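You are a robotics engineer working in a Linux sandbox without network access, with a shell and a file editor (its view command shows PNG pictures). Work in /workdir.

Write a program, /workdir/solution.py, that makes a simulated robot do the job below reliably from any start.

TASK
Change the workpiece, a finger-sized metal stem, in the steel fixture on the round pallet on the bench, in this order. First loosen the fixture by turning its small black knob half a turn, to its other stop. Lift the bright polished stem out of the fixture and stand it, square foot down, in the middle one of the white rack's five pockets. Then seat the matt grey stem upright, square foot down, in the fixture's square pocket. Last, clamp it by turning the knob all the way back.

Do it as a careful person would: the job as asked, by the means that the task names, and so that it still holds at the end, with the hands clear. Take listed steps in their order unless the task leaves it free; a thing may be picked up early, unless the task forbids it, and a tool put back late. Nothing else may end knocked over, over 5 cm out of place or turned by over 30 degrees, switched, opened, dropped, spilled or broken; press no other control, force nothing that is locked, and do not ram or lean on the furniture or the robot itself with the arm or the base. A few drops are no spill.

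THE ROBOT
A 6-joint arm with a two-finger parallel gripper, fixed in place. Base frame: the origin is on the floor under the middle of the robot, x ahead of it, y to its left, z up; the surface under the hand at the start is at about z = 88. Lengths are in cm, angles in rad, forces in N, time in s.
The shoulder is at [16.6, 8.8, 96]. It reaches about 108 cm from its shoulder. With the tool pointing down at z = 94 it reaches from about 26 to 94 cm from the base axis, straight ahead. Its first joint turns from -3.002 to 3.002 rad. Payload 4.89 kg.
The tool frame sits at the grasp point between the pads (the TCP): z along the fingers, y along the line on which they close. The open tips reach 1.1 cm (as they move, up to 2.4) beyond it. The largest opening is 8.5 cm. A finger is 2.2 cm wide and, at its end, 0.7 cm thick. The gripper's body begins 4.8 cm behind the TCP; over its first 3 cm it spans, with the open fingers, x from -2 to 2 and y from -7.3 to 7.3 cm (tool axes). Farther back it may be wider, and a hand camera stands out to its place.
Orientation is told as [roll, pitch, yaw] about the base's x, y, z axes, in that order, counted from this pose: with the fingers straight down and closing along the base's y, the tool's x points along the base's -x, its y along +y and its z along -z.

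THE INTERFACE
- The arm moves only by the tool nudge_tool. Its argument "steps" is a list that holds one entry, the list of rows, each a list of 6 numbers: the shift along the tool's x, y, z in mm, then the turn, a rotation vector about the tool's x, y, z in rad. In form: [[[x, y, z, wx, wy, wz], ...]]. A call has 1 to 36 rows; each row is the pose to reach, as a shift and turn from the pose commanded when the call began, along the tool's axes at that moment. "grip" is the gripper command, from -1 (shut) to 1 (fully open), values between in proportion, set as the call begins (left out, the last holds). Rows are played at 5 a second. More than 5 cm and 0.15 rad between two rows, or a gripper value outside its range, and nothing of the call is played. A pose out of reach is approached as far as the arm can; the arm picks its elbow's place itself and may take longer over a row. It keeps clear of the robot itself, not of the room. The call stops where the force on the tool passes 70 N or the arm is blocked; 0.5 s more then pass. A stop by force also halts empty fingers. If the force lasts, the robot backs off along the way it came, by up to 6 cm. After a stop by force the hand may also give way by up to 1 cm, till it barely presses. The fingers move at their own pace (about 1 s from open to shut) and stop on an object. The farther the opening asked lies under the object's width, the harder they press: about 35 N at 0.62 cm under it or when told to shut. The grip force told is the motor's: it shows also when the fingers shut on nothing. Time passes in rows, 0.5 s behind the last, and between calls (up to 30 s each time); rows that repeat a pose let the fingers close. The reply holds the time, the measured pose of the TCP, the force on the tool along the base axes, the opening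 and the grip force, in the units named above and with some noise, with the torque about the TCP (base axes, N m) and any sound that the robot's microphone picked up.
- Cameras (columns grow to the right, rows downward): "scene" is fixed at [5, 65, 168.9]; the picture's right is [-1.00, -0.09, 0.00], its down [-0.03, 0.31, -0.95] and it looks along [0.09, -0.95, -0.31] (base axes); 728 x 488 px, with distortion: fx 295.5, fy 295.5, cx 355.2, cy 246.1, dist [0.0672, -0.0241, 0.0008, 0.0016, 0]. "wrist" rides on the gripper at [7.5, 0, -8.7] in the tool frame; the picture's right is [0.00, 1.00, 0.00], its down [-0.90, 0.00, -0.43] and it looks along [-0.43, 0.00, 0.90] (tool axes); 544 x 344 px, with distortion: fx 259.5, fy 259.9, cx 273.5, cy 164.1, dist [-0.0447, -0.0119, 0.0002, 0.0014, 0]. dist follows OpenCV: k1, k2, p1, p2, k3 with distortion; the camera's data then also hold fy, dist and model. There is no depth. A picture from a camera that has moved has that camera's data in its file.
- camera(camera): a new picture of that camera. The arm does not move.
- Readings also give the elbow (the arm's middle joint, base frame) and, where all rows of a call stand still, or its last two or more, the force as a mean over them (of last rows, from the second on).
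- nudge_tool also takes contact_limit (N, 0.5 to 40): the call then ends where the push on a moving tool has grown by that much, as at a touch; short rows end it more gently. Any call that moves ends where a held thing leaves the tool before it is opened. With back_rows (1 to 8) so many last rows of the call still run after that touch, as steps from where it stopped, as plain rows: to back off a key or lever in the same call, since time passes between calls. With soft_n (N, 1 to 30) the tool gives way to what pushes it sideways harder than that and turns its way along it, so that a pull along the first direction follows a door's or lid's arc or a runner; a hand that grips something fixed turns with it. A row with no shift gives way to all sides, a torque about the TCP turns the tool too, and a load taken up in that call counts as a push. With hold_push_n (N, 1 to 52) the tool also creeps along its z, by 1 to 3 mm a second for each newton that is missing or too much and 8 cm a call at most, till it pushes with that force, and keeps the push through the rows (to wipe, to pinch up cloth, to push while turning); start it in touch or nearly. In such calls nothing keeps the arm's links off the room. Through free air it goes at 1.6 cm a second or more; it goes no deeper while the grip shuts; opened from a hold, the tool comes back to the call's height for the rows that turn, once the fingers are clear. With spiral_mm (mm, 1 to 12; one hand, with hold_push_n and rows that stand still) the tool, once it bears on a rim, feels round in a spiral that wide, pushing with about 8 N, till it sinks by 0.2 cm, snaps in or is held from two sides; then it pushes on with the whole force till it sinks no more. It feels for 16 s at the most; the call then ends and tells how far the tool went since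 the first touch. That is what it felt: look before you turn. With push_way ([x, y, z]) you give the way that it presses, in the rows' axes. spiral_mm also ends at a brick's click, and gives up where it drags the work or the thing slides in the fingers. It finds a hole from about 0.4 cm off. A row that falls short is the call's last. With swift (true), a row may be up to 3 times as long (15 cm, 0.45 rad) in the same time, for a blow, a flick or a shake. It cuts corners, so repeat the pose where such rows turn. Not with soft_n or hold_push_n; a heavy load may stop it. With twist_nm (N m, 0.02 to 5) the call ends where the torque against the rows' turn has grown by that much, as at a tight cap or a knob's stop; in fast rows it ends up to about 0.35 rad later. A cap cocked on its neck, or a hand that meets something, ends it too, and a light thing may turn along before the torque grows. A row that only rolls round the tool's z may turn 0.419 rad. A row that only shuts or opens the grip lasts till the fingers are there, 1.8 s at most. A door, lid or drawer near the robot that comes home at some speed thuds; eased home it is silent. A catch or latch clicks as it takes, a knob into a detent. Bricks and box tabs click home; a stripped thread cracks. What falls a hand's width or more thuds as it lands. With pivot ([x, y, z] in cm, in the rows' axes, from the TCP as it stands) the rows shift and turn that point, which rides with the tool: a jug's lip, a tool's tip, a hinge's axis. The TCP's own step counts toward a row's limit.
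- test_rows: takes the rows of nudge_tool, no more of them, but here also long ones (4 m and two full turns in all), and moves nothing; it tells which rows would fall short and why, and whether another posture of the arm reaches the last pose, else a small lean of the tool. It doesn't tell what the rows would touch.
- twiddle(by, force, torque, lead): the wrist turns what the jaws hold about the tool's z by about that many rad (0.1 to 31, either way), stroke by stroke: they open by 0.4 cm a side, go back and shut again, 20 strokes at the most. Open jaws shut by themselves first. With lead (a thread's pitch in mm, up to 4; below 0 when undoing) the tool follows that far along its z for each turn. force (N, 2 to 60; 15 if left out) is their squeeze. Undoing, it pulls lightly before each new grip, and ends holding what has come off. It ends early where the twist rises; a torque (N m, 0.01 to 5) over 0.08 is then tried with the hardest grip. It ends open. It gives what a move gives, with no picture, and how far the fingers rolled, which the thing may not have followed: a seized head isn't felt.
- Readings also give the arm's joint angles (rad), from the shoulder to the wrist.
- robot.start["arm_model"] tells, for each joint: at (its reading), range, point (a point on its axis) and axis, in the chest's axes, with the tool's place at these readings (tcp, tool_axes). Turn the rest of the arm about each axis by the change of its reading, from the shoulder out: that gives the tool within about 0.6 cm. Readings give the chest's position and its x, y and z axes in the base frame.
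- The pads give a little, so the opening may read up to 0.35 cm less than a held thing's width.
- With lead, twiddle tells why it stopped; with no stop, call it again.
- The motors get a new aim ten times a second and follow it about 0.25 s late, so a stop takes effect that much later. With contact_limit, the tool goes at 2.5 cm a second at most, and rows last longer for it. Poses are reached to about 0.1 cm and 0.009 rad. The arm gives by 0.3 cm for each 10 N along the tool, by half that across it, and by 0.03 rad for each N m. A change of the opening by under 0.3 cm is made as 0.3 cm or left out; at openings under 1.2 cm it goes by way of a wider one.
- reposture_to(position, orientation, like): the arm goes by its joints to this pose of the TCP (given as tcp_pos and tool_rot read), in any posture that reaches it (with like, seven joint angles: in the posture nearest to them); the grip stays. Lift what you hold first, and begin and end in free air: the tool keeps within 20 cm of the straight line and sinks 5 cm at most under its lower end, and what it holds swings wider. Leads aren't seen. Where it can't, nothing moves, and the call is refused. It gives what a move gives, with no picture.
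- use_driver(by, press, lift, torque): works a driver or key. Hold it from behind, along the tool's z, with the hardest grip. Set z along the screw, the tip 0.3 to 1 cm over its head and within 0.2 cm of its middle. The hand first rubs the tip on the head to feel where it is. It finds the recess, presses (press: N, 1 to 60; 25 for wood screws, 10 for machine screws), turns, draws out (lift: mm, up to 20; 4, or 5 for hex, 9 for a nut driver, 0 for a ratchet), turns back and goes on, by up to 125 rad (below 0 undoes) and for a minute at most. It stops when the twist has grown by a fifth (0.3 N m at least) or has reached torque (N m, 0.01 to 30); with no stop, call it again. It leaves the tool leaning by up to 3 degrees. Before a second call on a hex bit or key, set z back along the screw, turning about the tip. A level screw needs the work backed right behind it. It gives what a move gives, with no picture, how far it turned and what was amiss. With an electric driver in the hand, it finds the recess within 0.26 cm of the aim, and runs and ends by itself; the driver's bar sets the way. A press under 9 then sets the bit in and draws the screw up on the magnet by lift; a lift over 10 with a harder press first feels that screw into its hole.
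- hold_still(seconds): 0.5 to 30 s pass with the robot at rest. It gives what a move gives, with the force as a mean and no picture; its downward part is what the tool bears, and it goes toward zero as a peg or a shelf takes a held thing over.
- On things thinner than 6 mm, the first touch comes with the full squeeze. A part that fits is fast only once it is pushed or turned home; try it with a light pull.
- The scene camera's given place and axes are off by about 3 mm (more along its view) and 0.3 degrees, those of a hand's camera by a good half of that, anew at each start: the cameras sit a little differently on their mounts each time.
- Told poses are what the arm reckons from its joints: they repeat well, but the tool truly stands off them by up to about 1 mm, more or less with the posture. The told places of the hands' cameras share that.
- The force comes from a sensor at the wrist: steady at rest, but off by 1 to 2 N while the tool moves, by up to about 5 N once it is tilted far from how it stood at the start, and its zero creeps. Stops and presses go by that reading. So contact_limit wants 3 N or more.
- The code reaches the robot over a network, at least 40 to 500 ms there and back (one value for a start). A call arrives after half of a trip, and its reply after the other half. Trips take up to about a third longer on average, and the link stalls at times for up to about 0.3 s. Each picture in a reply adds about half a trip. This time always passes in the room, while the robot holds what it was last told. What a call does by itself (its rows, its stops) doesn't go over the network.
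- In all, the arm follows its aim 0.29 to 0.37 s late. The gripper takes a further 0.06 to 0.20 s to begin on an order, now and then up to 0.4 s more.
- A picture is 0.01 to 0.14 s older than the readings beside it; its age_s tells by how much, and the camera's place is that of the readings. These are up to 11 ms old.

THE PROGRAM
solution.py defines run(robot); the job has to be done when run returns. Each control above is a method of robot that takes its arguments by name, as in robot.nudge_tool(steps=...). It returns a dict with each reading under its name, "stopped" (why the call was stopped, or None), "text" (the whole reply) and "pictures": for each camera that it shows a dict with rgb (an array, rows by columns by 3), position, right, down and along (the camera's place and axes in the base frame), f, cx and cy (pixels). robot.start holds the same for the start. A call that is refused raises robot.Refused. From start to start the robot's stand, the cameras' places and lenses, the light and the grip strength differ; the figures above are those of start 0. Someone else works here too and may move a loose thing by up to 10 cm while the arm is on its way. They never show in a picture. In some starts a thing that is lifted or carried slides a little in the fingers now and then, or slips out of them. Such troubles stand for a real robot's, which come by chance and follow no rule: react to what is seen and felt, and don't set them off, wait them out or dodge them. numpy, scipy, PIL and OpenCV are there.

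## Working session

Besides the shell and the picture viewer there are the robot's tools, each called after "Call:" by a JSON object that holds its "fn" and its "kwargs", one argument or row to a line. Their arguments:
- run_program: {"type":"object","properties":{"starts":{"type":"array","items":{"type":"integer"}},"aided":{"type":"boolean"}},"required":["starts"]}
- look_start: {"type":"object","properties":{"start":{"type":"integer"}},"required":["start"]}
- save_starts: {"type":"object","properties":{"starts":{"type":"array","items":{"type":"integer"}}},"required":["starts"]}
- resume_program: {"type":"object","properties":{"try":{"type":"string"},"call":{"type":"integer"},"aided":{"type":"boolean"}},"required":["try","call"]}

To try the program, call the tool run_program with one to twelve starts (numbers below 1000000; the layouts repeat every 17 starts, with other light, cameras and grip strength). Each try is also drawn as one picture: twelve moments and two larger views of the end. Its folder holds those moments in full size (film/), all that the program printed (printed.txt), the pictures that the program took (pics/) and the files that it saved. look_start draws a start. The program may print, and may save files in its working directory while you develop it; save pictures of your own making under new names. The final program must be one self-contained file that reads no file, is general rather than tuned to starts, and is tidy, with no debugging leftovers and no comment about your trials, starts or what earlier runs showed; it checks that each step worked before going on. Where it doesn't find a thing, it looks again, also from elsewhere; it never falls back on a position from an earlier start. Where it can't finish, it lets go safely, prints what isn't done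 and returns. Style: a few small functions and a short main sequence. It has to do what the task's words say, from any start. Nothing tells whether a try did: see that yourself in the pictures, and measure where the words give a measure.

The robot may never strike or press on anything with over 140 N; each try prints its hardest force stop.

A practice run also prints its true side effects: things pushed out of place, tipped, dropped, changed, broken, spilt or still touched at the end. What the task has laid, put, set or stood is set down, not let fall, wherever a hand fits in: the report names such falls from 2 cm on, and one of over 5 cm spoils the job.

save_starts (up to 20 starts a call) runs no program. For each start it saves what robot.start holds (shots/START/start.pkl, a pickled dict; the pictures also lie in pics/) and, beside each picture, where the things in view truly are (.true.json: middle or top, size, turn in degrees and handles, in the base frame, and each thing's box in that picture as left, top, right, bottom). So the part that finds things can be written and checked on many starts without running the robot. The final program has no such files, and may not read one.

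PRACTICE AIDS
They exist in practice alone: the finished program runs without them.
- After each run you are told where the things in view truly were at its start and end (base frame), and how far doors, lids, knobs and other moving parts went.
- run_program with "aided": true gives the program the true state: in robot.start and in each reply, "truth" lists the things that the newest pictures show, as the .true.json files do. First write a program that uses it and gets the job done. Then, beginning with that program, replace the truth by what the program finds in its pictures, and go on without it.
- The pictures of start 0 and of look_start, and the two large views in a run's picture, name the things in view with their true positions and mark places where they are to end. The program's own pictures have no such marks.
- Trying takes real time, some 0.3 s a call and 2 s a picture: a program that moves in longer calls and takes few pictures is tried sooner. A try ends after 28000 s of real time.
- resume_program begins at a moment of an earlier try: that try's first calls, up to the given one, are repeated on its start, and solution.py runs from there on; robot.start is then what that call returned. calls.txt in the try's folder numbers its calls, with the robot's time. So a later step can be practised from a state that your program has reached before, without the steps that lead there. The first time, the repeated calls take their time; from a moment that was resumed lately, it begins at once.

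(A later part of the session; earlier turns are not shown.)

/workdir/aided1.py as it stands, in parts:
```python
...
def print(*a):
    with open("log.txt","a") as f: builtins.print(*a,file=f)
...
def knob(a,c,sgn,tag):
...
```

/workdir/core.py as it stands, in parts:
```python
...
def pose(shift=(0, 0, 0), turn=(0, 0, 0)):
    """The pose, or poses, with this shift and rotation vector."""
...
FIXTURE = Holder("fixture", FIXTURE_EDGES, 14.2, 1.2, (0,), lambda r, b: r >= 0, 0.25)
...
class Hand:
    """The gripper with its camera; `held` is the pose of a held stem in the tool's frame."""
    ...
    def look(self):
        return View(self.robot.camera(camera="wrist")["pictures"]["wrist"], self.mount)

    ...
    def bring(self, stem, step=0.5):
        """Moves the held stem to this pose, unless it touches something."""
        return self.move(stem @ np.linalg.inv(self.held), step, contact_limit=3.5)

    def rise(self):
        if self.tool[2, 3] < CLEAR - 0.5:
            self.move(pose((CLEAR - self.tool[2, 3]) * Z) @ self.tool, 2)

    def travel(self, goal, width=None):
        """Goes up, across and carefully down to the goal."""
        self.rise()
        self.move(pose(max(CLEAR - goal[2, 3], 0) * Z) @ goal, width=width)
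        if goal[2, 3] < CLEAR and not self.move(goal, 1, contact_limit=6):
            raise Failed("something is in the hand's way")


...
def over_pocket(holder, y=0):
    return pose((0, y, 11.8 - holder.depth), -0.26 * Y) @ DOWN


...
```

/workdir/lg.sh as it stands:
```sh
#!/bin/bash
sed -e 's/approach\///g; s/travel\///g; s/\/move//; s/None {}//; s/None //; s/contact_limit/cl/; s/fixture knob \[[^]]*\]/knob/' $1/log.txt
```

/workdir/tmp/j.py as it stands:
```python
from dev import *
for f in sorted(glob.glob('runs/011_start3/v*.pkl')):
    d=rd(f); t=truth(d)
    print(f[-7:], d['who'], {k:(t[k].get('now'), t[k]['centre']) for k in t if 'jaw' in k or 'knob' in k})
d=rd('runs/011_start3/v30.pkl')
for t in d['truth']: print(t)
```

```bash
cd /workdir; echo $PYTHONPATH; python - < tmp/j.py
```

```text
v01.pkl calibrate {'fixture knob': (-0.0, [80.7, 11.6, 102.6]), 'fixture jaw': (0.01, [87.2, 11.6, 101.7])}
v02.pkl calibrate {'fixture knob': (-0.0, [80.7, 11.6, 102.6]), 'fixture jaw': (0.01, [87.2, 11.6, 101.7])}
v03.pkl survey {'fixture knob': (-0.0, [80.7, 11.6, 102.6]), 'fixture jaw': (0.01, [87.2, 11.6, 101.7])}
v04.pkl read_knob/approach {'fixture knob': (-0.0, [80.7, 11.6, 102.6])}
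v05.pkl turn_knob/read_knob/approach {'fixture knob': (-0.0, [80.7, 11.6, 102.6])}
v06.pkl turn_knob/read_knob/approach {'fixture knob': (180.0, [80.7, 11.6, 102.6])}
v07.pkl survey {'fixture knob': (180.0, [80.7, 11.6, 102.6]), 'fixture jaw': (0.52, [86.7, 11.6, 101.7])}
v08.pkl survey {'fixture knob': (180.0, [80.7, 11.6, 102.6]), 'fixture jaw': (0.52, [86.7, 11.6, 101.7])}
v09.pkl survey {'fixture knob': (180.0, [80.7, 11.6, 102.6])}
v10.pkl pick/approach {'fixture knob': (180.0, [80.7, 11.6, 102.6]), 'fixture jaw': (0.52, [86.7, 11.6, 101.7])}
v11.pkl seat/approach {'fixture knob': (180.0, [80.7, 11.6, 102.6])}
v12.pkl seat/measure_held {'fixture knob': (180.0, [80.7, 11.6, 102.6])}
v13.pkl seat/measure_held {'fixture knob': (180.0, [80.7, 11.6, 102.6])}
v14.pkl seat/measure_held {'fixture knob': (180.0, [80.7, 11.6, 102.6])}
v15.pkl seat/insert {'fixture knob': (180.0, [80.7, 11.6, 102.6])}
v16.pkl seat/insert {'fixture knob': (180.0, [80.7, 11.6, 102.6])}
v17.pkl seat/approach {'fixture knob': (180.0, [80.7, 11.6, 102.6])}
v18.pkl survey {'fixture knob': (180.0, [80.7, 11.6, 102.6])}
v19.pkl pick/approach {'fixture knob': (180.0, [80.7, 11.6, 102.6])}
v20.pkl seat/approach {'fixture knob': (180.0, [80.7, 11.6, 102.6]), 'fixture jaw': (0.52, [86.7, 11.6, 101.7])}
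v21.pkl seat/measure_held {'fixture knob': (180.0, [80.7, 11.6, 102.6]), 'fixture jaw': (0.52, [86.7, 11.6, 101.7])}
v22.pkl seat/measure_held {'fixture knob': (180.0, [80.7, 11.6, 102.6]), 'fixture jaw': (0.52, [86.7, 11.6, 101.7])}
v23.pkl seat/measure_held {'fixture knob': (180.0, [80.7, 11.6, 102.6]), 'fixture jaw': (0.52, [86.7, 11.6, 101.7])}
v24.pkl seat/insert {'fixture knob': (180.0, [80.7, 11.6, 102.6]), 'fixture jaw': (0.52, [86.7, 11.6, 101.7])}
v25.pkl seat/insert {'fixture knob': (180.0, [80.7, 11.6, 102.6]), 'fixture jaw': (0.52, [86.7, 11.6, 101.7])}
v26.pkl seat/insert {'fixture knob': (180.0, [80.7, 11.6, 102.6]), 'fixture jaw': (0.52, [86.7, 11.6, 101.7])}
v27.pkl seat/insert {'fixture knob': (180.0, [80.7, 11.6, 102.6]), 'fixture jaw': (0.52, [86.7, 11.6, 101.7])}
v28.pkl seat/approach {'fixture knob': (180.0, [80.7, 11.6, 102.6]), 'fixture jaw': (0.52, [86.7, 11.6, 101.7])}
v29.pkl turn_knob/read_knob/approach {'fixture knob': (180.0, [80.7, 11.6, 102.6])}
v30.pkl turn_knob/read_knob/approach {'fixture knob': (0.0, [80.7, 11.6, 102.6])}
{'name': 'fixture knob', 'centre': [80.7, 11.6, 102.6], 'handles': [[80.4, 11.6, 102.6]], 'moves': 'turns', 'axis': [-1.0, 0.0, 0.0], 'pivot': [81.0, 11.6, 102.6], 'now': 0.0, 'shut_open': [0.0, 180.0]}
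{'name': 'bright stem', 'centre': [58.5, 10.1, 92.6], 'size': [1.6, 2.1, 7.7], 'yaw': 92.0, 'tilt': 0, 'foot_top_z': [88.8, 96.5]}
{'name': 'finished rack third pocket', 'top': [58.5, 10.0, 88.8], 'size': [1.7, 2.1], 'yaw': -90.0}
{'name': 'matt stem', 'centre': [89.0, 11.6, 104.9], 'size': [1.6, 2.1, 7.7], 'yaw': -90.0, 'tilt': 0, 'foot_top_z': [101.0, 108.8]}
{'name': 'fixture pocket', 'top': [89.0, 11.6, 101.0], 'size': [1.6, 2.0], 'yaw': 90.0}
{'name': 'fixture pallet', 'centre': [85.0, 12.0, 96.6], 'size': [21.0, 21.0, 15.2], 'yaw': 90.0, 'tilt': 0, 'foot_top_z': [89.0, 104.2]}
{'name': 'raw rack', 'centre': [68.5, 10.0, 89.2], 'size': [26.0, 6.5, 2.4], 'yaw': -90.0, 'tilt': 0, 'foot_top_z': [88.0, 90.4]}
{'name': 'finished rack', 'centre': [58.5, 10.0, 89.2], 'size': [26.0, 6.5, 2.4], 'yaw': -90.0, 'tilt': 0, 'foot_top_z': [88.0, 90.4]}
{'name': 'gauge pin', 'centre': [62.0, 28.0, 91.8], 'size': [1.2, 1.2, 6.0], 'yaw': -90.0, 'tilt': 0, 'foot_top_z': [88.8, 94.8]}
{'name': 'gauge pin', 'centre': [62.0, 32.0, 91.8], 'size': [1.0, 1.0, 6.0], 'yaw': -90.0, 'tilt': 0, 'foot_top_z': [88.8, 94.8]}
{'name': 'steel parts dish', 'centre': [93.0, -7.5, 90.1], 'size': [15.0, 14.6, 4.2], 'yaw': -90.0, 'tilt': 0, 'foot_top_z': [88.0, 92.2]}
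{'name': 'pin holder', 'centre': [62.0, 34.0, 89.4], 'size': [17.0, 5.8, 2.8], 'yaw': -90.0, 'tilt': 0, 'foot_top_z': [88.0, 90.8]}
{'name': 'gauge pin', 'centre': [62.0, 36.0, 91.8], 'size': [0.8, 0.8, 6.0], 'yaw': -90.0, 'tilt': 0, 'foot_top_z': [88.8, 94.8]}
{'name': 'digital scale', 'centre': [65.3, -13.0, 88.9], 'size': [17.0, 22.0, 1.8], 'yaw': -90.0, 'tilt': 0, 'foot_top_z': [88.0, 89.8]}
{'name': 'oil pad tin', 'centre': [83.0, -16.5, 89.1], 'size': [9.0, 9.0, 2.2], 'yaw': -90.0, 'tilt': 0, 'foot_top_z': [88.0, 90.2]}
{'name': 'gauge pin', 'centre': [62.0, 40.0, 91.8], 'size': [0.6, 0.6, 6.0], 'yaw': -90.0, 'tilt': 0, 'foot_top_z': [88.8, 94.8]}
```

```bash
cd /workdir; tail -5 runs/011_start3/calls.txt; cat core.py debug.py > solution.py; cat >> solution.py <<'E'

def run(robot):
    hand=Hand(robot)
    fixture=pose((89.04,11.6,102.2))
    hand.travel(fixture@over_pocket(FIXTURE),3.5)
    hand.look()
    print([t for t in robot.camera(camera="wrist")["truth"] if 'jaw' in t['name']])
    hand.rise()
E
```

```text
138 308.9 s nudge_tool
139 311.1 s nudge_tool
140 314.4 s nudge_tool
141 314.6 s camera
142 318.2 s nudge_tool
```

Call:
{"fn": "resume_program", "kwargs": {
  "try": "011_start3",
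  "call": 142,
  "aided": true
}}

```text
start 3: the program ran to its end; ended at 322 s after 4 calls; force stops 0; side effects: none; picture: runs/012_start3/film.png
truly, at the start (base frame, cm): fixture knob middle [80.7, 11.6, 102.6], turned to -0.0 degrees (shut 0.0, open 180.0); bright stem middle [89.2, 11.7, 104.9], turned 90.0 degrees; finished rack third pocket top [58.5, 10.0, 88.8], turned -90.0 degrees; matt stem middle [68.4, 9.9, 92.6], turned -90.0 degrees; fixture pocket top [89.0, 11.6, 101.0], turned 90.0 degrees; gauge pin middle [62.0, 28.0, 91.8], turned -90.0 degrees; gauge pin middle [62.0, 32.0, 91.8], turned -90.0 degrees; gauge pin middle [62.0, 36.0, 91.8], turned -90.0 degrees; gauge pin middle [62.0, 40.0, 91.8], turned -90.0 degrees; pin holder middle [62.0, 34.0, 89.4], turned -90.0 degrees; finished rack middle [58.5, 10.0, 89.2], turned -90.0 degrees
truly, at the end (base frame, cm): fixture knob middle [80.7, 11.6, 102.6], turned to 0.0 degrees (shut 0.0, open 180.0); bright stem middle [58.5, 10.1, 92.6], turned 92.0 degrees; finished rack third pocket top [58.5, 10.0, 88.8], turned -90.0 degrees; matt stem middle [89.0, 11.6, 104.9], turned -90.0 degrees; fixture pocket top [89.0, 11.6, 101.0], turned 90.0 degrees; fixture jaw middle [87.2, 11.6, 101.7], slid to 0.01 (shut 0.0, open 0.5); fixture pallet middle [85.0, 12.0, 96.6], turned 90.0 degrees; steel parts dish middle [93.0, -7.5, 90.1], turned -90.0 degrees; raw rack middle [68.5, 10.0, 89.2], turned -90.0 degrees; oil pad tin middle [83.0, -16.5, 89.1], turned -90.0 degrees; gauge pin middle [62.0, 28.0, 91.8], turned -90.0 degrees; oil dauber middle [95.0, -19.2, 91.4], turned -90.0 degrees; finished rack middle [58.5, 10.0, 89.2], turned -90.0 degrees; gauge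 pin middle [62.0, 32.0, 91.8], turned -90.0 degrees; digital scale middle [65.3, -13.0, 88.9], turned -90.0 degrees; gauge pin middle [62.0, 36.0, 91.8], turned -90.0 degrees
truly, parts that move: fixture knob turns from 0 (shut) to 180 (open) degrees: -0 at the start, -0 to 180 on the way, 0 at the end; digital scale tare button slides from 0 (shut) to 2 (open) mm: -0 at the start, -0 to -0 on the way, -0 at the end; start button slides from 0 (shut) to 4 (open) mm: -0 at the start, -0 to -0 on the way, -0 at the end; chuck switch turns from 0 (shut) to 90 (open) degrees: 0 at the start, 0 to 0 on the way, 0 at the end; right bench drawer slides from 0 (shut) to 360 (open) mm: 0 at the start, 0 to 0 on the way, 0 at the end; fixture jaw slides from 0 (shut) to 5 (open) mm: 0.1 at the start, 0.1 to 0.1 on the way, 0.1 at the end
[{'name': 'fixture jaw', 'centre': [87.2, 11.6, 101.7], 'moves': 'slides', 'axis': [-1.0, 0.0, 0.0], 'now': 0.01, 'shut_open': [0.0, 0.5]}]
```

```bash
cd /workdir; cat core.py debug.py > solution.py
```

```text
(no output)
```

Call:
{"fn": "run_program", "kwargs": {
  "starts": [12,13,14,15,16,17,18,19],
  "aided": true
}}

```text
start 12: the program ran to its end; ended at 313 s after 134 calls; force stops 0; side effects: none; picture: runs/013_start12/film.png
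truly, at the start (base frame, cm): fixture knob middle [80.7, 1.6, 102.6], turned to -0.0 degrees (shut 0.0, open 180.0); bright stem middle [89.2, 1.7, 104.9], turned 90.0 degrees; finished rack third pocket top [58.5, 0.0, 88.8], turned -90.0 degrees; matt stem middle [68.4, -0.1, 92.6], turned -90.0 degrees; fixture pocket top [89.0, 1.6, 101.0], turned 90.0 degrees; gauge pin middle [62.0, 18.0, 91.8], turned -90.0 degrees; gauge pin middle [62.0, 22.0, 91.8], turned -90.0 degrees; gauge pin middle [62.0, 26.0, 91.8], turned -90.0 degrees; gauge pin middle [62.0, 30.0, 91.8], turned -90.0 degrees; pin holder middle [62.0, 24.0, 89.4], turned -90.0 degrees; finished rack middle [58.5, 0.0, 89.2], turned -90.0 degrees
truly, at the end (base frame, cm): fixture knob middle [80.7, 1.6, 102.6], turned to 0.0 degrees (shut 0.0, open 180.0); bright stem middle [58.7, 0.1, 92.6], turned 92.0 degrees; finished rack third pocket top [58.5, 0.0, 88.8], turned -90.0 degrees; matt stem middle [89.0, 1.5, 104.9], turned -90.0 degrees; fixture pocket top [89.0, 1.6, 101.0], turned 90.0 degrees; fixture pallet middle [85.0, 2.0, 96.6], turned 90.0 degrees; raw rack middle [68.5, 0.0, 89.2], turned -90.0 degrees; finished rack middle [58.5, 0.0, 89.2], turned -90.0 degrees; gauge pin middle [62.0, 18.0, 91.8], turned -90.0 degrees; gauge pin middle [62.0, 22.0, 91.8], turned -90.0 degrees; steel parts dish middle [93.0, -17.5, 90.1], turned -90.0 degrees; gauge pin middle [62.0, 26.0, 91.8], turned -90.0 degrees; pin holder middle [62.0, 24.0, 89.4], turned -90.0 degrees; digital scale middle [65.3, -23.0, 88.9], turned -90.0 degrees; oil pad tin middle [83.0, -26.5, 89.1], turned -90.0 degrees; gauge pin middle [62.0, 30.0, 91.8], turned -90.0 degrees
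truly, parts that move: fixture knob turns from 0 (shut) to 180 (open) degrees: -0 at the start, -0 to 180 on the way, 0 at the end; digital scale tare button slides from 0 (shut) to 2 (open) mm: -0 at the start, -0 to -0 on the way, -0 at the end; fixture jaw slides from 0 (shut) to 5 (open) mm: 0.1 at the start, 0.1 to 5.2 on the way, 5.2 at the end; right bench drawer slides from 0 (shut) to 360 (open) mm: 0 at the start, 0 to 0 on the way, 0 at the end; chuck switch turns from 0 (shut) to 90 (open) degrees: 0 at the start, 0 to 0 on the way, 0 at the end
Done: the workpiece is changed.

start 13: the program ran to its end; ended at 432 s after 181 calls; force stops 0; side effects: none; picture: runs/013_start13/film.png
truly, at the start (base frame, cm): fixture knob middle [80.7, 6.6, 102.6], turned to -0.0 degrees (shut 0.0, open 180.0); bright stem middle [89.2, 6.7, 104.9], turned 90.0 degrees; finished rack third pocket top [58.5, 5.0, 88.8], turned -90.0 degrees; matt stem middle [68.4, 4.9, 92.6], turned -90.0 degrees; fixture pocket top [89.0, 6.6, 101.0], turned 90.0 degrees; gauge pin middle [62.0, 23.0, 91.8], turned -90.0 degrees; gauge pin middle [62.0, 27.0, 91.8], turned -90.0 degrees
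truly, at the end (base frame, cm): fixture knob middle [80.7, 6.6, 102.6], turned to -0.0 degrees (shut 0.0, open 180.0); bright stem middle [58.5, 5.1, 92.6], turned 89.0 degrees; finished rack third pocket top [58.5, 5.0, 88.8], turned -90.0 degrees; matt stem middle [89.0, 6.5, 104.9], turned -90.0 degrees; fixture pocket top [89.0, 6.6, 101.0], turned 90.0 degrees; fixture pallet middle [85.0, 7.0, 96.6], turned 90.0 degrees; raw rack middle [68.5, 5.0, 89.2], turned -90.0 degrees; finished rack middle [58.5, 5.0, 89.2], turned -90.0 degrees; gauge pin middle [62.0, 23.0, 91.8], turned -90.0 degrees; gauge pin middle [62.0, 27.0, 91.8], turned -90.0 degrees; steel parts dish middle [93.0, -12.5, 90.1], turned -90.0 degrees; pin holder middle [62.0, 29.0, 89.4], turned -90.0 degrees; digital scale middle [65.3, -18.0, 88.9], turned -90.0 degrees; oil pad tin middle [83.0, -21.5, 89.1], turned -90.0 degrees; oil dauber middle [95.0, -24.2, 91.4], turned -90.0 degrees; digital scale tare button middle [56.7, -23.5, 89.9], slid to -0.0 (shut 0.0, open 0.2)
truly, parts that move: fixture knob turns from 0 (shut) to 180 (open) degrees: -0 at the start, -0 to 180 on the way, -0 at the end; digital scale tare button slides from 0 (shut) to 2 (open) mm: -0 at the start, -0 to -0 on the way, -0 at the end; start button slides from 0 (shut) to 4 (open) mm: -0 at the start, -0 to -0 on the way, -0 at the end; fixture jaw slides from 0 (shut) to 5 (open) mm: 0.1 at the start, 0.1 to 5.2 on the way, 5.2 at the end; right bench drawer slides from 0 (shut) to 360 (open) mm: 0 at the start, 0 to 0 on the way, 0 at the end; chuck switch turns from 0 (shut) to 90 (open) degrees: 0 at the start, 0 to 0 on the way, 0 at the end
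Done: the workpiece is changed.

start 14: the program ran to its end; ended at 514 s after 198 calls; force stops 0; side effects: none; picture: runs/013_start14/film.png
truly, at the start (base frame, cm): fixture knob middle [80.7, 6.6, 102.6], turned to -0.0 degrees (shut 0.0, open 180.0); bright stem middle [89.2, 6.7, 104.9], turned 90.0 degrees; finished rack third pocket top [58.5, 5.0, 88.8], turned -90.0 degrees; matt stem middle [68.4, 4.9, 92.6], turned -90.0 degrees; fixture pocket top [89.0, 6.6, 101.0], turned 90.0 degrees
truly, at the end (base frame, cm): fixture knob middle [80.7, 6.6, 102.6], turned to -0.0 degrees (shut 0.0, open 180.0); bright stem middle [58.6, 5.1, 92.6], turned 90.0 degrees; finished rack third pocket top [58.5, 5.0, 88.8], turned -90.0 degrees; matt stem middle [89.0, 6.6, 104.9], turned -90.0 degrees; fixture pocket top [89.0, 6.6, 101.0], turned 90.0 degrees; fixture pallet middle [85.0, 7.0, 96.6], turned 90.0 degrees; raw rack middle [68.5, 5.0, 89.2], turned -90.0 degrees; finished rack middle [58.5, 5.0, 89.2], turned -90.0 degrees; gauge pin middle [62.0, 23.0, 91.8], turned -90.0 degrees; gauge pin middle [62.0, 27.0, 91.8], turned -90.0 degrees; steel parts dish middle [93.0, -12.5, 90.1], turned -90.0 degrees; pin holder middle [62.0, 29.0, 89.4], turned -90.0 degrees; digital scale middle [65.3, -18.0, 88.9], turned -90.0 degrees; oil pad tin middle [83.0, -21.5, 89.1], turned -90.0 degrees; oil dauber middle [95.0, -24.2, 91.4], turned -90.0 degrees; start button middle [75.0, -32.4, 94.7], slid to -0.0 (shut 0.0, open 0.4)
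truly, parts that move: fixture knob turns from 0 (shut) to 180 (open) degrees: -0 at the start, -0 to 180 on the way, -0 at the end; digital scale tare button slides from 0 (shut) to 2 (open) mm: -0 at the start, -0 to -0 on the way, -0 at the end; fixture jaw slides from 0 (shut) to 5 (open) mm: 0.1 at the start, 0.1 to 5.2 on the way, 5.2 at the end; start button slides from 0 (shut) to 4 (open) mm: -0 at the start, -0 to -0 on the way, -0 at the end; right bench drawer slides from 0 (shut) to 360 (open) mm: 0 at the start, 0 to 0 on the way, 0 at the end; chuck switch turns from 0 (shut) to 90 (open) degrees: 0 at the start, 0 to 0 on the way, 0 at the end
Done: the workpiece is changed.

start 15: the program ran to its end; ended at 343 s after 136 calls; force stops 0; side effects: none; picture: runs/013_start15/film.png
truly, at the start (base frame, cm): fixture knob middle [80.7, 6.6, 102.6], turned to -0.0 degrees (shut 0.0, open 180.0); bright stem middle [89.2, 6.7, 104.9], turned 90.0 degrees; finished rack third pocket top [58.5, 5.0, 88.8], turned -90.0 degrees; matt stem middle [68.4, 4.9, 92.6], turned -90.0 degrees; fixture pocket top [89.0, 6.6, 101.0], turned 90.0 degrees
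truly, at the end (base frame, cm): fixture knob middle [80.7, 6.6, 102.6], turned to 0.0 degrees (shut 0.0, open 180.0); bright stem middle [58.5, 5.0, 92.6], turned 90.0 degrees; finished rack third pocket top [58.5, 5.0, 88.8], turned -90.0 degrees; matt stem middle [89.0, 6.5, 104.9], turned -90.0 degrees; fixture pocket top [89.0, 6.6, 101.0], turned 90.0 degrees; fixture pallet middle [85.0, 7.0, 96.6], turned 90.0 degrees; raw rack middle [68.5, 5.0, 89.2], turned -90.0 degrees; finished rack middle [58.5, 5.0, 89.2], turned -90.0 degrees; gauge pin middle [62.0, 23.0, 91.8], turned -90.0 degrees; gauge pin middle [62.0, 27.0, 91.8], turned -90.0 degrees; steel parts dish middle [93.0, -12.5, 90.1], turned -90.0 degrees; gauge pin middle [62.0, 31.0, 91.8], turned -90.0 degrees; pin holder middle [62.0, 29.0, 89.4], turned -90.0 degrees; digital scale middle [65.3, -18.0, 88.9], turned -90.0 degrees; oil pad tin middle [83.0, -21.5, 89.1], turned -90.0 degrees; oil dauber middle [95.0, -24.2, 91.4], turned -90.0 degrees
truly, parts that move: fixture knob turns from 0 (shut) to 180 (open) degrees: -0 at the start, -0 to 180 on the way, 0 at the end; digital scale tare button slides from 0 (shut) to 2 (open) mm: -0 at the start, -0 to -0 on the way, -0 at the end; fixture jaw slides from 0 (shut) to 5 (open) mm: 0.1 at the start, 0.1 to 5.2 on the way, 5.2 at the end; start button slides from 0 (shut) to 4 (open) mm: -0 at the start, -0 to -0 on the way, -0 at the end; chuck switch turns from 0 (shut) to 90 (open) degrees: 0 at the start, 0 to 0 on the way, 0 at the end; right bench drawer slides from 0 (shut) to 360 (open) mm: 0 at the start, 0 to 0 on the way, 0 at the end
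Done: the workpiece is changed.

start 16: the program ran to its end; ended at 393 s after 160 calls; force stops 0; side effects: none; picture: runs/013_start16/film.png
truly, at the start (base frame, cm): fixture knob middle [80.7, 6.6, 102.6], turned to -0.0 degrees (shut 0.0, open 180.0); bright stem middle [89.2, 6.7, 104.9], turned 90.0 degrees; finished rack third pocket top [58.5, 5.0, 88.8], turned -90.0 degrees; matt stem middle [68.4, 4.9, 92.6], turned -90.0 degrees; fixture pocket top [89.0, 6.6, 101.0], turned 90.0 degrees; digital scale tare button middle [56.7, -23.5, 89.9], slid to -0.0 (shut 0.0, open 0.2)
truly, at the end (base frame, cm): fixture knob middle [80.7, 6.6, 102.6], turned to 0.0 degrees (shut 0.0, open 180.0); bright stem middle [58.5, 5.1, 92.6], turned 91.0 degrees; finished rack third pocket top [58.5, 5.0, 88.8], turned -90.0 degrees; matt stem middle [89.0, 6.5, 104.9], turned -90.0 degrees; fixture pocket top [89.0, 6.6, 101.0], turned 90.0 degrees; fixture pallet middle [85.0, 7.0, 96.6], turned 90.0 degrees; raw rack middle [68.5, 5.0, 89.2], turned -90.0 degrees; finished rack middle [58.5, 5.0, 89.2], turned -90.0 degrees; gauge pin middle [62.0, 23.0, 91.8], turned -90.0 degrees; gauge pin middle [62.0, 27.0, 91.8], turned -90.0 degrees; steel parts dish middle [93.0, -12.5, 90.1], turned -90.0 degrees; gauge pin middle [62.0, 31.0, 91.8], turned -90.0 degrees; pin holder middle [62.0, 29.0, 89.4], turned -90.0 degrees; digital scale middle [65.3, -18.0, 88.9], turned -90.0 degrees; oil pad tin middle [83.0, -21.5, 89.1], turned -90.0 degrees; gauge pin middle [62.0, 35.0, 91.8], turned -90.0 degrees
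truly, parts that move: fixture knob turns from 0 (shut) to 180 (open) degrees: -0 at the start, -0 to 180 on the way, 0 at the end; digital scale tare button slides from 0 (shut) to 2 (open) mm: -0 at the start, -0 to -0 on the way, -0 at the end; fixture jaw slides from 0 (shut) to 5 (open) mm: 0.1 at the start, 0.1 to 5.2 on the way, 5.2 at the end; start button slides from 0 (shut) to 4 (open) mm: -0 at the start, -0 to -0 on the way, -0 at the end; right bench drawer slides from 0 (shut) to 360 (open) mm: 0 at the start, 0 to 0 on the way, 0 at the end; chuck switch turns from 0 (shut) to 90 (open) degrees: 0 at the start, 0 to 0 on the way, 0 at the end
Done: the workpiece is changed.

start 17: the program ran to its end; ended at 356 s after 148 calls; force stops 0; side effects: none; picture: runs/013_start17/film.png
truly, at the start (base frame, cm): fixture knob middle [80.7, 11.6, 102.6], turned to -0.0 degrees (shut 0.0, open 180.0); bright stem middle [89.2, 11.7, 104.9], turned 90.0 degrees; finished rack third pocket top [58.5, 10.0, 88.8], turned -90.0 degrees; matt stem middle [68.4, 9.9, 92.6], turned -90.0 degrees; fixture pocket top [89.0, 11.6, 101.0], turned 90.0 degrees
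truly, at the end (base frame, cm): fixture knob middle [80.7, 11.6, 102.6], turned to -0.0 degrees (shut 0.0, open 180.0); bright stem middle [58.5, 10.0, 92.6], turned 90.0 degrees; finished rack third pocket top [58.5, 10.0, 88.8], turned -90.0 degrees; matt stem middle [89.0, 11.5, 104.9], turned -90.0 degrees; fixture pocket top [89.0, 11.6, 101.0], turned 90.0 degrees; fixture jaw middle [87.2, 11.6, 101.7], slid to 0.01 (shut 0.0, open 0.5); fixture pallet middle [85.0, 12.0, 96.6], turned 90.0 degrees; raw rack middle [68.5, 10.0, 89.2], turned -90.0 degrees; finished rack middle [58.5, 10.0, 89.2], turned -90.0 degrees; gauge pin middle [62.0, 28.0, 91.8], turned -90.0 degrees; gauge pin middle [62.0, 32.0, 91.8], turned -90.0 degrees; steel parts dish middle [93.0, -7.5, 90.1], turned -90.0 degrees; gauge pin middle [62.0, 36.0, 91.8], turned -90.0 degrees; pin holder middle [62.0, 34.0, 89.4], turned -90.0 degrees; digital scale middle [65.3, -13.0, 88.9], turned -90.0 degrees; oil pad tin middle [83.0, -16.5, 89.1], turned -90.0 degrees
truly, parts that move: fixture knob turns from 0 (shut) to 180 (open) degrees: -0 at the start, -0 to 180 on the way, -0 at the end; fixture jaw slides from 0 (shut) to 5 (open) mm: 0.1 at the start, 0.1 to 5.2 on the way, 0.1 at the end; digital scale tare button slides from 0 (shut) to 2 (open) mm: -0 at the start, -0 to -0 on the way, -0 at the end; start button slides from 0 (shut) to 4 (open) mm: -0 at the start, -0 to -0 on the way, -0 at the end; chuck switch turns from 0 (shut) to 90 (open) degrees: 0 at the start, 0 to 0 on the way, 0 at the end; right bench drawer slides from 0 (shut) to 360 (open) mm: 0 at the start, 0 to 0 on the way, 0 at the end
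Done: the workpiece is changed.

start 18: the program ran to its end; ended at 329 s after 140 calls; force stops 0; side effects: none; picture: runs/013_start18/film.png
truly, at the start (base frame, cm): fixture knob middle [80.7, 1.6, 102.6], turned to -0.0 degrees (shut 0.0, open 180.0); bright stem middle [89.2, 1.7, 104.9], turned 90.0 degrees; finished rack third pocket top [58.5, 0.0, 88.8], turned -90.0 degrees; matt stem middle [68.4, -0.1, 92.6], turned -90.0 degrees; fixture pocket top [89.0, 1.6, 101.0], turned 90.0 degrees
truly, at the end (base frame, cm): fixture knob middle [80.7, 1.6, 102.6], turned to -0.0 degrees (shut 0.0, open 180.0); bright stem middle [58.6, 0.1, 92.6], turned 90.0 degrees; finished rack third pocket top [58.5, 0.0, 88.8], turned -90.0 degrees; matt stem middle [89.0, 1.5, 104.9], turned -90.0 degrees; fixture pocket top [89.0, 1.6, 101.0], turned 90.0 degrees; fixture pallet middle [85.0, 2.0, 96.6], turned 90.0 degrees; raw rack middle [68.5, 0.0, 89.2], turned -90.0 degrees; finished rack middle [58.5, 0.0, 89.2], turned -90.0 degrees; gauge pin middle [62.0, 18.0, 91.8], turned -90.0 degrees; gauge pin middle [62.0, 22.0, 91.8], turned -90.0 degrees; steel parts dish middle [93.0, -17.5, 90.1], turned -90.0 degrees; gauge pin middle [62.0, 26.0, 91.8], turned -90.0 degrees; pin holder middle [62.0, 24.0, 89.4], turned -90.0 degrees; digital scale middle [65.3, -23.0, 88.9], turned -90.0 degrees; oil pad tin middle [83.0, -26.5, 89.1], turned -90.0 degrees; gauge pin middle [62.0, 30.0, 91.8], turned -90.0 degrees
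truly, parts that move: fixture knob turns from 0 (shut) to 180 (open) degrees: -0 at the start, -0 to 180 on the way, -0 at the end; digital scale tare button slides from 0 (shut) to 2 (open) mm: -0 at the start, -0 to -0 on the way, -0 at the end; fixture jaw slides from 0 (shut) to 5 (open) mm: 0.1 at the start, 0.1 to 5.2 on the way, 5.2 at the end; right bench drawer slides from 0 (shut) to 360 (open) mm: 0 at the start, 0 to 0 on the way, 0 at the end; start button slides from 0 (shut) to 4 (open) mm: -0 at the start, -0 to -0 on the way, -0 at the end; chuck switch turns from 0 (shut) to 90 (open) degrees: 0 at the start, 0 to 0 on the way, 0 at the end
Done: the workpiece is changed.

start 19: the program ran to its end; ended at 346 s after 148 calls; force stops 0; side effects: none; picture: runs/013_start19/film.png
truly, at the start (base frame, cm): fixture knob middle [80.7, 6.6, 102.6], turned to -0.0 degrees (shut 0.0, open 180.0); bright stem middle [89.2, 6.7, 104.9], turned 90.0 degrees; finished rack third pocket top [58.5, 5.0, 88.8], turned -90.0 degrees; matt stem middle [68.4, 4.9, 92.6], turned -90.0 degrees; fixture pocket top [89.0, 6.6, 101.0], turned 90.0 degrees
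truly, at the end (base frame, cm): fixture knob middle [80.7, 6.6, 102.6], turned to -0.0 degrees (shut 0.0, open 180.0); bright stem middle [58.6, 5.1, 92.6], turned 94.0 degrees; finished rack third pocket top [58.5, 5.0, 88.8], turned -90.0 degrees; matt stem middle [89.0, 6.5, 104.9], turned -90.0 degrees; fixture pocket top [89.0, 6.6, 101.0], turned 90.0 degrees; fixture jaw middle [87.2, 6.6, 101.7], slid to 0.01 (shut 0.0, open 0.5); fixture pallet middle [85.0, 7.0, 96.6], turned 90.0 degrees; raw rack middle [68.5, 5.0, 89.2], turned -90.0 degrees; finished rack middle [58.5, 5.0, 89.2], turned -90.0 degrees; gauge pin middle [62.0, 23.0, 91.8], turned -90.0 degrees; gauge pin middle [62.0, 27.0, 91.8], turned -90.0 degrees; steel parts dish middle [93.0, -12.5, 90.1], turned -90.0 degrees; gauge pin middle [62.0, 31.0, 91.8], turned -90.0 degrees; pin holder middle [62.0, 29.0, 89.4], turned -90.0 degrees; digital scale middle [65.3, -18.0, 88.9], turned -90.0 degrees; oil pad tin middle [83.0, -21.5, 89.1], turned -90.0 degrees
truly, parts that move: fixture knob turns from 0 (shut) to 180 (open) degrees: -0 at the start, -0 to 180 on the way, -0 at the end; fixture jaw slides from 0 (shut) to 5 (open) mm: 0.1 at the start, 0.1 to 5.2 on the way, 0.1 at the end; digital scale tare button slides from 0 (shut) to 2 (open) mm: -0 at the start, -0 to -0 on the way, -0 at the end; start button slides from 0 (shut) to 4 (open) mm: -0 at the start, -0 to -0 on the way, -0 at the end; right bench drawer slides from 0 (shut) to 360 (open) mm: 0 at the start, 0 to 0 on the way, 0 at the end; chuck switch turns from 0 (shut) to 90 (open) degrees: 0 at the start, 0 to 0 on the way, 0 at the end
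Done: the workpiece is changed.
```

```bash
cd /workdir; cat > ins.sh <<'E'
#!/bin/bash
# condensed view of seat steps
./lg.sh $1 | grep -E "^LOOK|STILL|FIT.*(measure_held|standing|seat/insert)|seat/insert/bring.*contact|pick" | grep -v "^c.*pick" | sed -e 's/| knob[^|]*//; s/  */ /g; s/least [0-9.]*//' | grep -vE "^LOOK.*(calibrate|survey|read_knob)" | cut -c1-170
E
chmod +x ins.sh; ./ins.sh runs/013_start14
```

```text
LOOK 10 c 51 pick/approach | bright stem [89.2, 6.7, 104.9] 90.0 0 | matt stem [68.4, 4.9, 92.6] -90.0 0 
 FIT pick/search [0.41 0.41 0.22]  [ 89.05 6.66 102.22 0. 0. -0.18] flip0
 FIT pick/standing_stem [0.34 0.17]  [ 89.11 6.65 101.02 0. 0. -2.72] flip1
LOOK 11 c 59 seat/approach | bright stem [58.5, 4.9, 100.4] 94.0 3 | matt stem [68.4, 4.9, 92.6] -90.0 0 
LOOK 12 c 61 seat/measure_held | bright stem [57.5, 7.5, 98.8] 94.0 3 | matt stem [68.4, 4.9, 92.6] -90.0 0 
LOOK 13 c 63 seat/measure_held | bright stem [57.5, 2.6, 98.8] 94.0 3 | matt stem [68.4, 4.9, 92.6] -90.0 0 
LOOK 14 c 65 seat/measure_held | bright stem [57.6, 5.1, 98.8] 94.0 3 | matt stem [68.4, 4.9, 92.6] -90.0 0 
 FIT seat/measure_held [0.43]  [57.78 5.05 94.97 -0.25 -2.79 4.82] flip1
LOOK 15 c 67 seat/insert | bright stem [58.5, 5.0, 95.3] 89.0 0 | matt stem [68.4, 4.9, 92.6] -90.0 0 
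 FIT seat/insert [0.83]  [58.54 5.05 90.42 0. 0. -0.02] flip0
 STILL True 0.58 [0. 0.02 0.02] foot [58.45 5.01 91.46 0.05 0.18 -0.02]
LOOK 16 c 70 seat/insert | bright stem [58.5, 5.1, 92.7] 89.0 3 | matt stem [68.4, 4.9, 92.6] -90.0 0 
 STILL False 0.42 [-0. -0.01 -0.21] foot [58.61 5.07 88.83 0.05 0.18 -0.02]
LOOK 17 c 75 seat/approach | bright stem [58.4, 5.1, 100.3] 89.0 3 | matt stem [68.4, 4.9, 92.6] -90.0 0 
LOOK 18 c 77 seat/measure_held | bright stem [57.3, 7.6, 98.8] 89.0 3 | matt stem [68.4, 4.9, 92.6] -90.0 0 
LOOK 19 c 79 seat/measure_held | bright stem [57.5, 2.7, 98.8] 89.0 3 | matt stem [68.4, 4.9, 92.6] -90.0 0 
LOOK 20 c 81 seat/measure_held | bright stem [57.4, 5.1, 98.8] 89.0 3 | matt stem [68.4, 4.9, 92.6] -90.0 0 
 FIT seat/measure_held [0.43]  [57.78 5.09 94.56 0.19 -0.05 -0.16] flip1
LOOK 21 c 83 seat/insert | bright stem [58.1, 5.1, 95.6] 89.0 3 | matt stem [68.4, 4.9, 92.6] -90.0 0 
 FIT seat/insert [0.83]  [58.52 5.05 90.41 0. 0. -0.03] flip0
 STILL True 0.39 [ 0. 0.02 -0.02] foot [58.54 4.99 91.43 0.18 -0.17 -0.16]
LOOK 22 c 86 seat/insert | bright stem [58.1, 5.1, 94.3] 89.0 3 | matt stem [68.4, 4.9, 92.6] -90.0 0 
 STILL True 0.38 [-0. -0.01 -0.02] foot [58.48 5.03 90.09 -0.27 0.4 -0.15]
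LOOK 23 c 89 seat/insert | bright stem [58.4, 5.1, 95.3] 89.0 3 | matt stem [68.4, 4.9, 92.6] -90.0 0 
 FIT seat/insert [0.84]  [58.55 5.02 90.41 0. 0. -0.04] flip0
 STILL False 0.38 [ 0. -0.01 -0.18] foot [58.54 5.07 91.39 0.18 -0.22 -0.04]
LOOK 24 c 93 seat/approach | bright stem [58.3, 5.1, 100.3] 90.0 3 | matt stem [68.4, 4.9, 92.6] -90.0 0 
LOOK 25 c 95 seat/measure_held | bright stem [57.4, 7.6, 98.8] 89.0 3 | matt stem [68.4, 4.9, 92.6] -90.0 0 
LOOK 26 c 97 seat/measure_held | bright stem [57.3, 2.7, 98.8] 89.0 3 | matt stem [68.4, 4.9, 92.6] -90.0 0 
LOOK 27 c 99 seat/measure_held | bright stem [57.4, 5.1, 98.8] 89.0 3 | matt stem [68.4, 4.9, 92.6] -90.0 0 
 FIT seat/measure_held [0.45]  [57.57 5.07 94.96 -0.32 -3.59 -0.46] flip1
LOOK 28 c 101 seat/insert | bright stem [58.6, 5.1, 95.2] 90.0 0 | matt stem [68.4, 4.9, 92.6] -90.0 0 
 FIT seat/insert [0.83]  [58.52 5.05 90.44 0. 0. 0.01] flip0
 STILL True 0.42 [ 0. 0.04 -0.02] foot [58.59 5. 91.41 -0.04 -0.11 -0.07]
LOOK 29 c 104 seat/insert | bright stem [58.5, 5.1, 92.7] 90.0 1 | matt stem [68.4, 4.9, 92.6] -90.0 0 
 STILL False 0.43 [-0. 0.04 -0.06] foot [58.5 5.09 88.85 0.06 0.4 -0.12]
LOOK 30 c 109 seat/approach | bright stem [58.6, 5.1, 100.2] 90.0 0 | matt stem [68.4, 4.9, 92.6] -90.0 0 
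LOOK 31 c 111 seat/measure_held | bright stem [57.5, 7.5, 98.7] 90.0 0 | matt stem [68.4, 4.9, 92.6] -90.0 0 
LOOK 32 c 113 seat/measure_held | bright stem [57.5, 2.6, 98.8] 90.0 0 | matt stem [68.4, 4.9, 92.6] -90.0 0 
LOOK 33 c 115 seat/measure_held | bright stem [57.6, 5.1, 98.7] 90.0 1 | matt stem [68.4, 4.9, 92.6] -90.0 0 
 FIT seat/measure_held [0.46]  [57.48 5.07 94.9 0.15 0.49 0.16] flip1
LOOK 34 c 117 seat/insert | bright stem [58.5, 5.1, 95.3] 90.0 0 | matt stem [68.4, 4.9, 92.6] -90.0 0 
 FIT seat/insert [0.83]  [58.52 5.04 90.41 0. 0. -0.04] flip0
 STILL True 0.43 [ 0. -0.02 -0. ] foot [58.46 5.01 91.42 -0.39 0.2 0.08]
LOOK 35 c 120 seat/insert | bright stem [58.6, 5.1, 92.7] 90.0 0 | matt stem [68.4, 4.9, 92.6] -90.0 0 
 STILL True 0.39 [ 0. -0.01 -0.01] foot [58.55 5.04 88.82 0.08 -0.25 0.1 ]
LOOK 36 c 125 seat/approach | bright stem [58.6, 5.1, 92.6] 90.0 0 | matt stem [68.4, 4.9, 92.6] -90.0 0 
 FIT seat/standing_stem [0.38 0.22]  [58.45 5.05 88.84 0. 0. 0.01] flip1
LOOK 38 c 131 pick/approach | bright stem [58.6, 5.1, 92.6] 90.0 0 | matt stem [68.4, 4.9, 92.6] -90.0 0 
 FIT pick/search [0.8 0.8 0.59]  [68.53 5.03 90.39 0. 0. -0.06] flip0
 FIT pick/standing_stem [0.46 0.24 0.17]  [68.49 5.01 88.88 0. 0. -1.37] flip0
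LOOK 39 c 138 seat/approach | bright stem [58.6, 5.1, 92.6] 90.0 0 | matt stem [89.0, 6.6, 111.2] -85.0 2 
LOOK 40 c 140 seat/measure_held | bright stem [58.6, 5.1, 92.6] 90.0 0 | matt stem [88.0, 9.0, 109.7] -86.0 2 
LOOK 41 c 142 seat/measure_held | bright stem [58.6, 5.1, 92.6] 90.0 0 | matt stem [88.0, 4.0, 109.7] -85.0 2 
LOOK 42 c 144 seat/measure_held | bright stem [58.6, 5.1, 92.6] 90.0 0 | matt stem [88.0, 6.5, 109.7] -85.0 2 
 FIT seat/measure_held [0.37]  [ 88.32 6.67 105.87 0.96 -1.34 1.21] flip0
LOOK 43 c 146 seat/insert | bright stem [58.6, 5.1, 92.6] 90.0 0 | matt stem [88.9, 6.6, 107.0] -87.0 0 
 FIT seat/insert [0.41]  [ 89.07 6.65 102.26 0. 0. -0.22] flip0
 STILL True 0.46 [ 0. -0.01 -0.02] foot [ 89.08 6.74 103.21 -0.05 -0.2 -0.36]
LOOK 44 c 149 seat/insert | bright stem [58.6, 5.1, 92.6] 90.0 0 | matt stem [88.9, 6.6, 104.9] -87.0 0 
 STILL True 0.39 [ 0. 0.01 -0.02] foot [ 89.09 6.67 101.07 0.12 0.08 -0.38]
LOOK 45 c 154 seat/approach | bright stem [58.6, 5.1, 92.6] 90.0 0 | matt stem [88.9, 6.6, 104.9] -86.0 0 
 FIT seat/standing_stem [0.39 0.15]  [ 89.02 6.67 101.06 0. 0. 0.53] flip0
```

```bash
cd /workdir; cat > ins.py <<'E'
import re,sys
for d in sys.argv[1:]:
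    print(d); look=None
    for l in open(d+'/log.txt'):
        l=re.sub(r' +',' ',l.strip())
        if l.startswith('LOOK'):
            look=l; n=l.split()[1]
            st=re.findall(r'(bright|matt) stem (\[[^]]*\]) (\S+) (\S+)',l)
            st=[s for s in st if float(s[1].strip('[]').split(',')[2])not in(92.6,104.9)] or st[:1]
            st=' '.join(f'{s[0][0]}{s[1]} {s[2]} t{s[3]}' for s in st)
        elif 'FIT seat/measure_held' in l: print('  M',n,l[22:].replace('least 0.25',''),'T',st)
        elif l.startswith('STILL') and ('False' in l or float(l.split('foot [')[1].split()[2])%12.2<3.0+0 or 1): 
            z=float(l.split('foot [')[1].split()[2]); 
            if 'False' in l or not (91.2<z<91.7 or 103<z<103.5): print('    S',n,l[6:],'T',st)
        elif 'FIT' in l and 'None' in l: print('  !!',n,l)
E
python ins.py runs/013_start1{2,3,5,6,7,8,9}
```

```text
runs/013_start12
  !! 7 FIT survey/search [0.26 0.26 0.25] least 0.45 None
  M 13 [0.47]  [57.52 -0.21 94.84 -0.6 0.2 2.89] flip1 T b[57.6, -0.1, 98.7] 93.0 t0
    S 15 True 0.43 [-0. 0.02 0.05] foot [58.59 -0. 88.75 0.14 -0.41 0.11] T b[58.6, 0.1, 92.7] 91.0 t1
  M 22 [0.42]  [ 88.17 1.61 106.59 0.54 -0.35 0.43] flip0 T m[88.0, 1.5, 110.5] -87.0 t1
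    S 24 True 0.44 [0. 0.03 0.02] foot [ 89. 1.57 101. -0.02 0.04 -0.52] T b[58.7, 0.1, 92.6] 92.0 t0
runs/013_start13
  !! 7 FIT survey/search [0.27 0.26 0.26] least 0.45 None
  !! 8 FIT survey/search [0.25 0.24 0.23] least 0.45 None
  M 14 [0.43]  [57.55 4.78 94.91 -1.01 0.17 3.2 ] flip1 T b[57.5, 5.0, 98.8] 94.0 t1
    S 15 False 0.3 [-0. -0.11 1.25] foot [58.6 5. 91.44 0.03 -0.17 -0.02] T b[58.6, 5.2, 95.3] 91.0 t0
  M 19 [0.44]  [57.61 5.01 94.89 0.32 0.35 1.18] flip1 T b[57.6, 5.1, 98.8] 91.0 t1
    S 21 True 0.55 [-0. 0.06 0.01] foot [58.49 4.9 90.35 -0.38 -0.09 0.14] T b[58.4, 5.1, 94.3] 90.0 t0
    S 22 False 0.54 [ 0. 0.04 -0.06] foot [58.64 4.98 91.44 0.27 -0.16 -0.36] T b[58.6, 5.1, 95.3] 89.0 t1
  M 26 [0.44]  [57.67 4.92 94.89 0.29 -0.24 -0.08] flip1 T b[57.6, 5.0, 98.8] 90.0 t1
    S 28 True 0.44 [ 0. 0.03 -0.01] foot [58.6 4.93 88.76 -0.36 -0.06 -0.09] T b[58.5, 5.1, 92.7] 90.0 t0
  M 35 [0.43]  [ 88.05 6.57 106.71 0.45 0.28 0.58] flip0 T m[87.9, 6.5, 110.5] -88.0 t1
    S 37 False 0.47 [ 0. -0.01 -0.07] foot [ 89.06 6.56 101.1 -0.32 -0.19 0.08] T b[58.5, 5.1, 92.6] 89.0 t0
  M 41 [0.42]  [ 87.95 6.61 106.77 0.09 0.17 0.42] flip0 T m[87.8, 6.6, 110.6] -88.0 t0
    S 43 True 0.44 [ 0. -0.02 -0.03] foot [ 89.09 6.58 101.08 -0.29 -0.12 -0.09] T b[58.5, 5.1, 92.6] 89.0 t0
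runs/013_start15
  !! 7 FIT survey/search [0.27 0.27 0.26] least 0.45 None
  !! 8 FIT survey/search [0.28 0.27 0.26] least 0.45 None
  M 14 [0.45]  [57.65 4.84 94.89 -0.77 0.2 3.17] flip1 T b[57.6, 5.0, 98.8] 93.0 t1
    S 16 True 0.42 [-0. -0.01 -0.03] foot [58.55 4.91 88.79 -0.12 -0. -0.15] T b[58.5, 5.0, 92.7] 89.0 t0
  M 23 [0.38]  [ 88.52 6.55 105.81 1.13 -5.21 5.16] flip0 T m[88.0, 6.4, 109.6] -84.0 t5
    S 25 True 0.55 [-0. -0.04 -0.04] foot [ 89.06 6.55 101.06 0.08 -0.36 -0.42] T b[58.5, 5.0, 92.6] 90.0 t0
runs/013_start16
  !! 7 FIT survey/search [0.28 0.27 0.26] least 0.45 None
  !! 8 FIT survey/search [0.27 0.27 0.26] least 0.45 None
  M 14 [0.45]  [57.75 4.8 94.94 -0.15 -2.26 2.96] flip1 T b[57.5, 4.9, 98.8] 93.0 t3
    S 16 True 0.58 [ 0. 0. -0.] foot [58.6 4.88 88.78 -0.16 -0.25 -0.39] T b[58.5, 5.0, 92.7] 90.0 t1
  M 23 [0.44]  [ 88.22 6.65 106.71 0.46 0.07 -0.73] flip0 T m[88.0, 6.6, 110.5] -88.0 t1
    S 25 True 0.54 [0. 0.01 0. ] foot [ 89.11 6.55 101.05 -0.03 -0.17 -0.75] T b[58.5, 5.1, 92.6] 91.0 t0
runs/013_start17
  !! 7 FIT survey/search [0.26 0.26 0.24] least 0.45 None
  !! 8 FIT survey/search [0.28 0.28 0.28] least 0.45 None
  M 14 [0.47]  [57.59 9.9 94.94 -0.69 -0.05 2.72] flip1 T b[57.6, 10.0, 98.8] 92.0 t0
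    S 16 True 0.47 [-0. -0.01 -0.05] foot [58.54 9.97 88.83 0.32 0. -0.17] T b[58.5, 10.0, 92.7] 89.0 t1
  M 23 [0.4]  [ 88.17 11.55 106.63 -0.09 -0.46 -0.17] flip0 T m[88.0, 11.5, 110.5] -88.0 t0
    S 25 True 0.42 [-0. 0.02 0.01] foot [ 89.14 11.57 101.04 -0.09 -0.05 0.12] T b[58.5, 10.0, 92.6] 90.0 t0
runs/013_start18
  !! 7 FIT survey/search [0.29 0.29 0.27] least 0.45 None
  M 13 [0.49]  [57.55 -0.12 94.86 -0.52 0.15 0.4 ] flip1 T b[57.6, 0.0, 98.8] 90.0 t0
    S 15 True 0.49 [-0. -0.01 0.01] foot [58.52 0.04 88.74 0.14 -0.04 -0.06] T b[58.6, 0.1, 92.7] 90.0 t1
  M 22 [0.38]  [ 87.95 1.55 106.48 0.4 2.47 -0.05] flip0 T m[88.0, 1.5, 110.4] -87.0 t2
    S 24 True 0.43 [-0. 0.01 -0.01] foot [ 89.02 1.59 102.16 0.03 0.29 -0.04] T m[88.9, 1.6, 106.1] -87.0 t0
    S 26 True 0.49 [ 0. 0.03 -0. ] foot [ 88.98 1.53 100.97 0.03 0.29 -0.04] T b[58.6, 0.1, 92.6] 90.0 t0
runs/013_start19
  !! 7 FIT survey/search [0.28 0.27 0.27] least 0.45 None
  !! 8 FIT survey/search [0.29 0.27 0.27] least 0.45 None
  M 14 [0.44]  [57.36 4.96 94.43 -1.08 3.12 2.47] flip1 T b[57.7, 5.1, 98.4] 93.0 t1
    S 16 True 0.46 [-0. -0. -0.02] foot [58.44 4.99 88.75 -0.05 0.15 -0.11] T b[58.5, 5.0, 92.7] 90.0 t2
  M 23 [0.43]  [ 88.13 6.63 106.62 0.33 0.11 -1.82] flip0 T m[88.0, 6.5, 110.5] -89.0 t0
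    S 25 True 0.48 [ 0. 0.03 -0.02] foot [ 89.08 6.61 101.03 -0.05 -0.13 -0.38] T b[58.6, 5.1, 92.6] 94.0 t0
```

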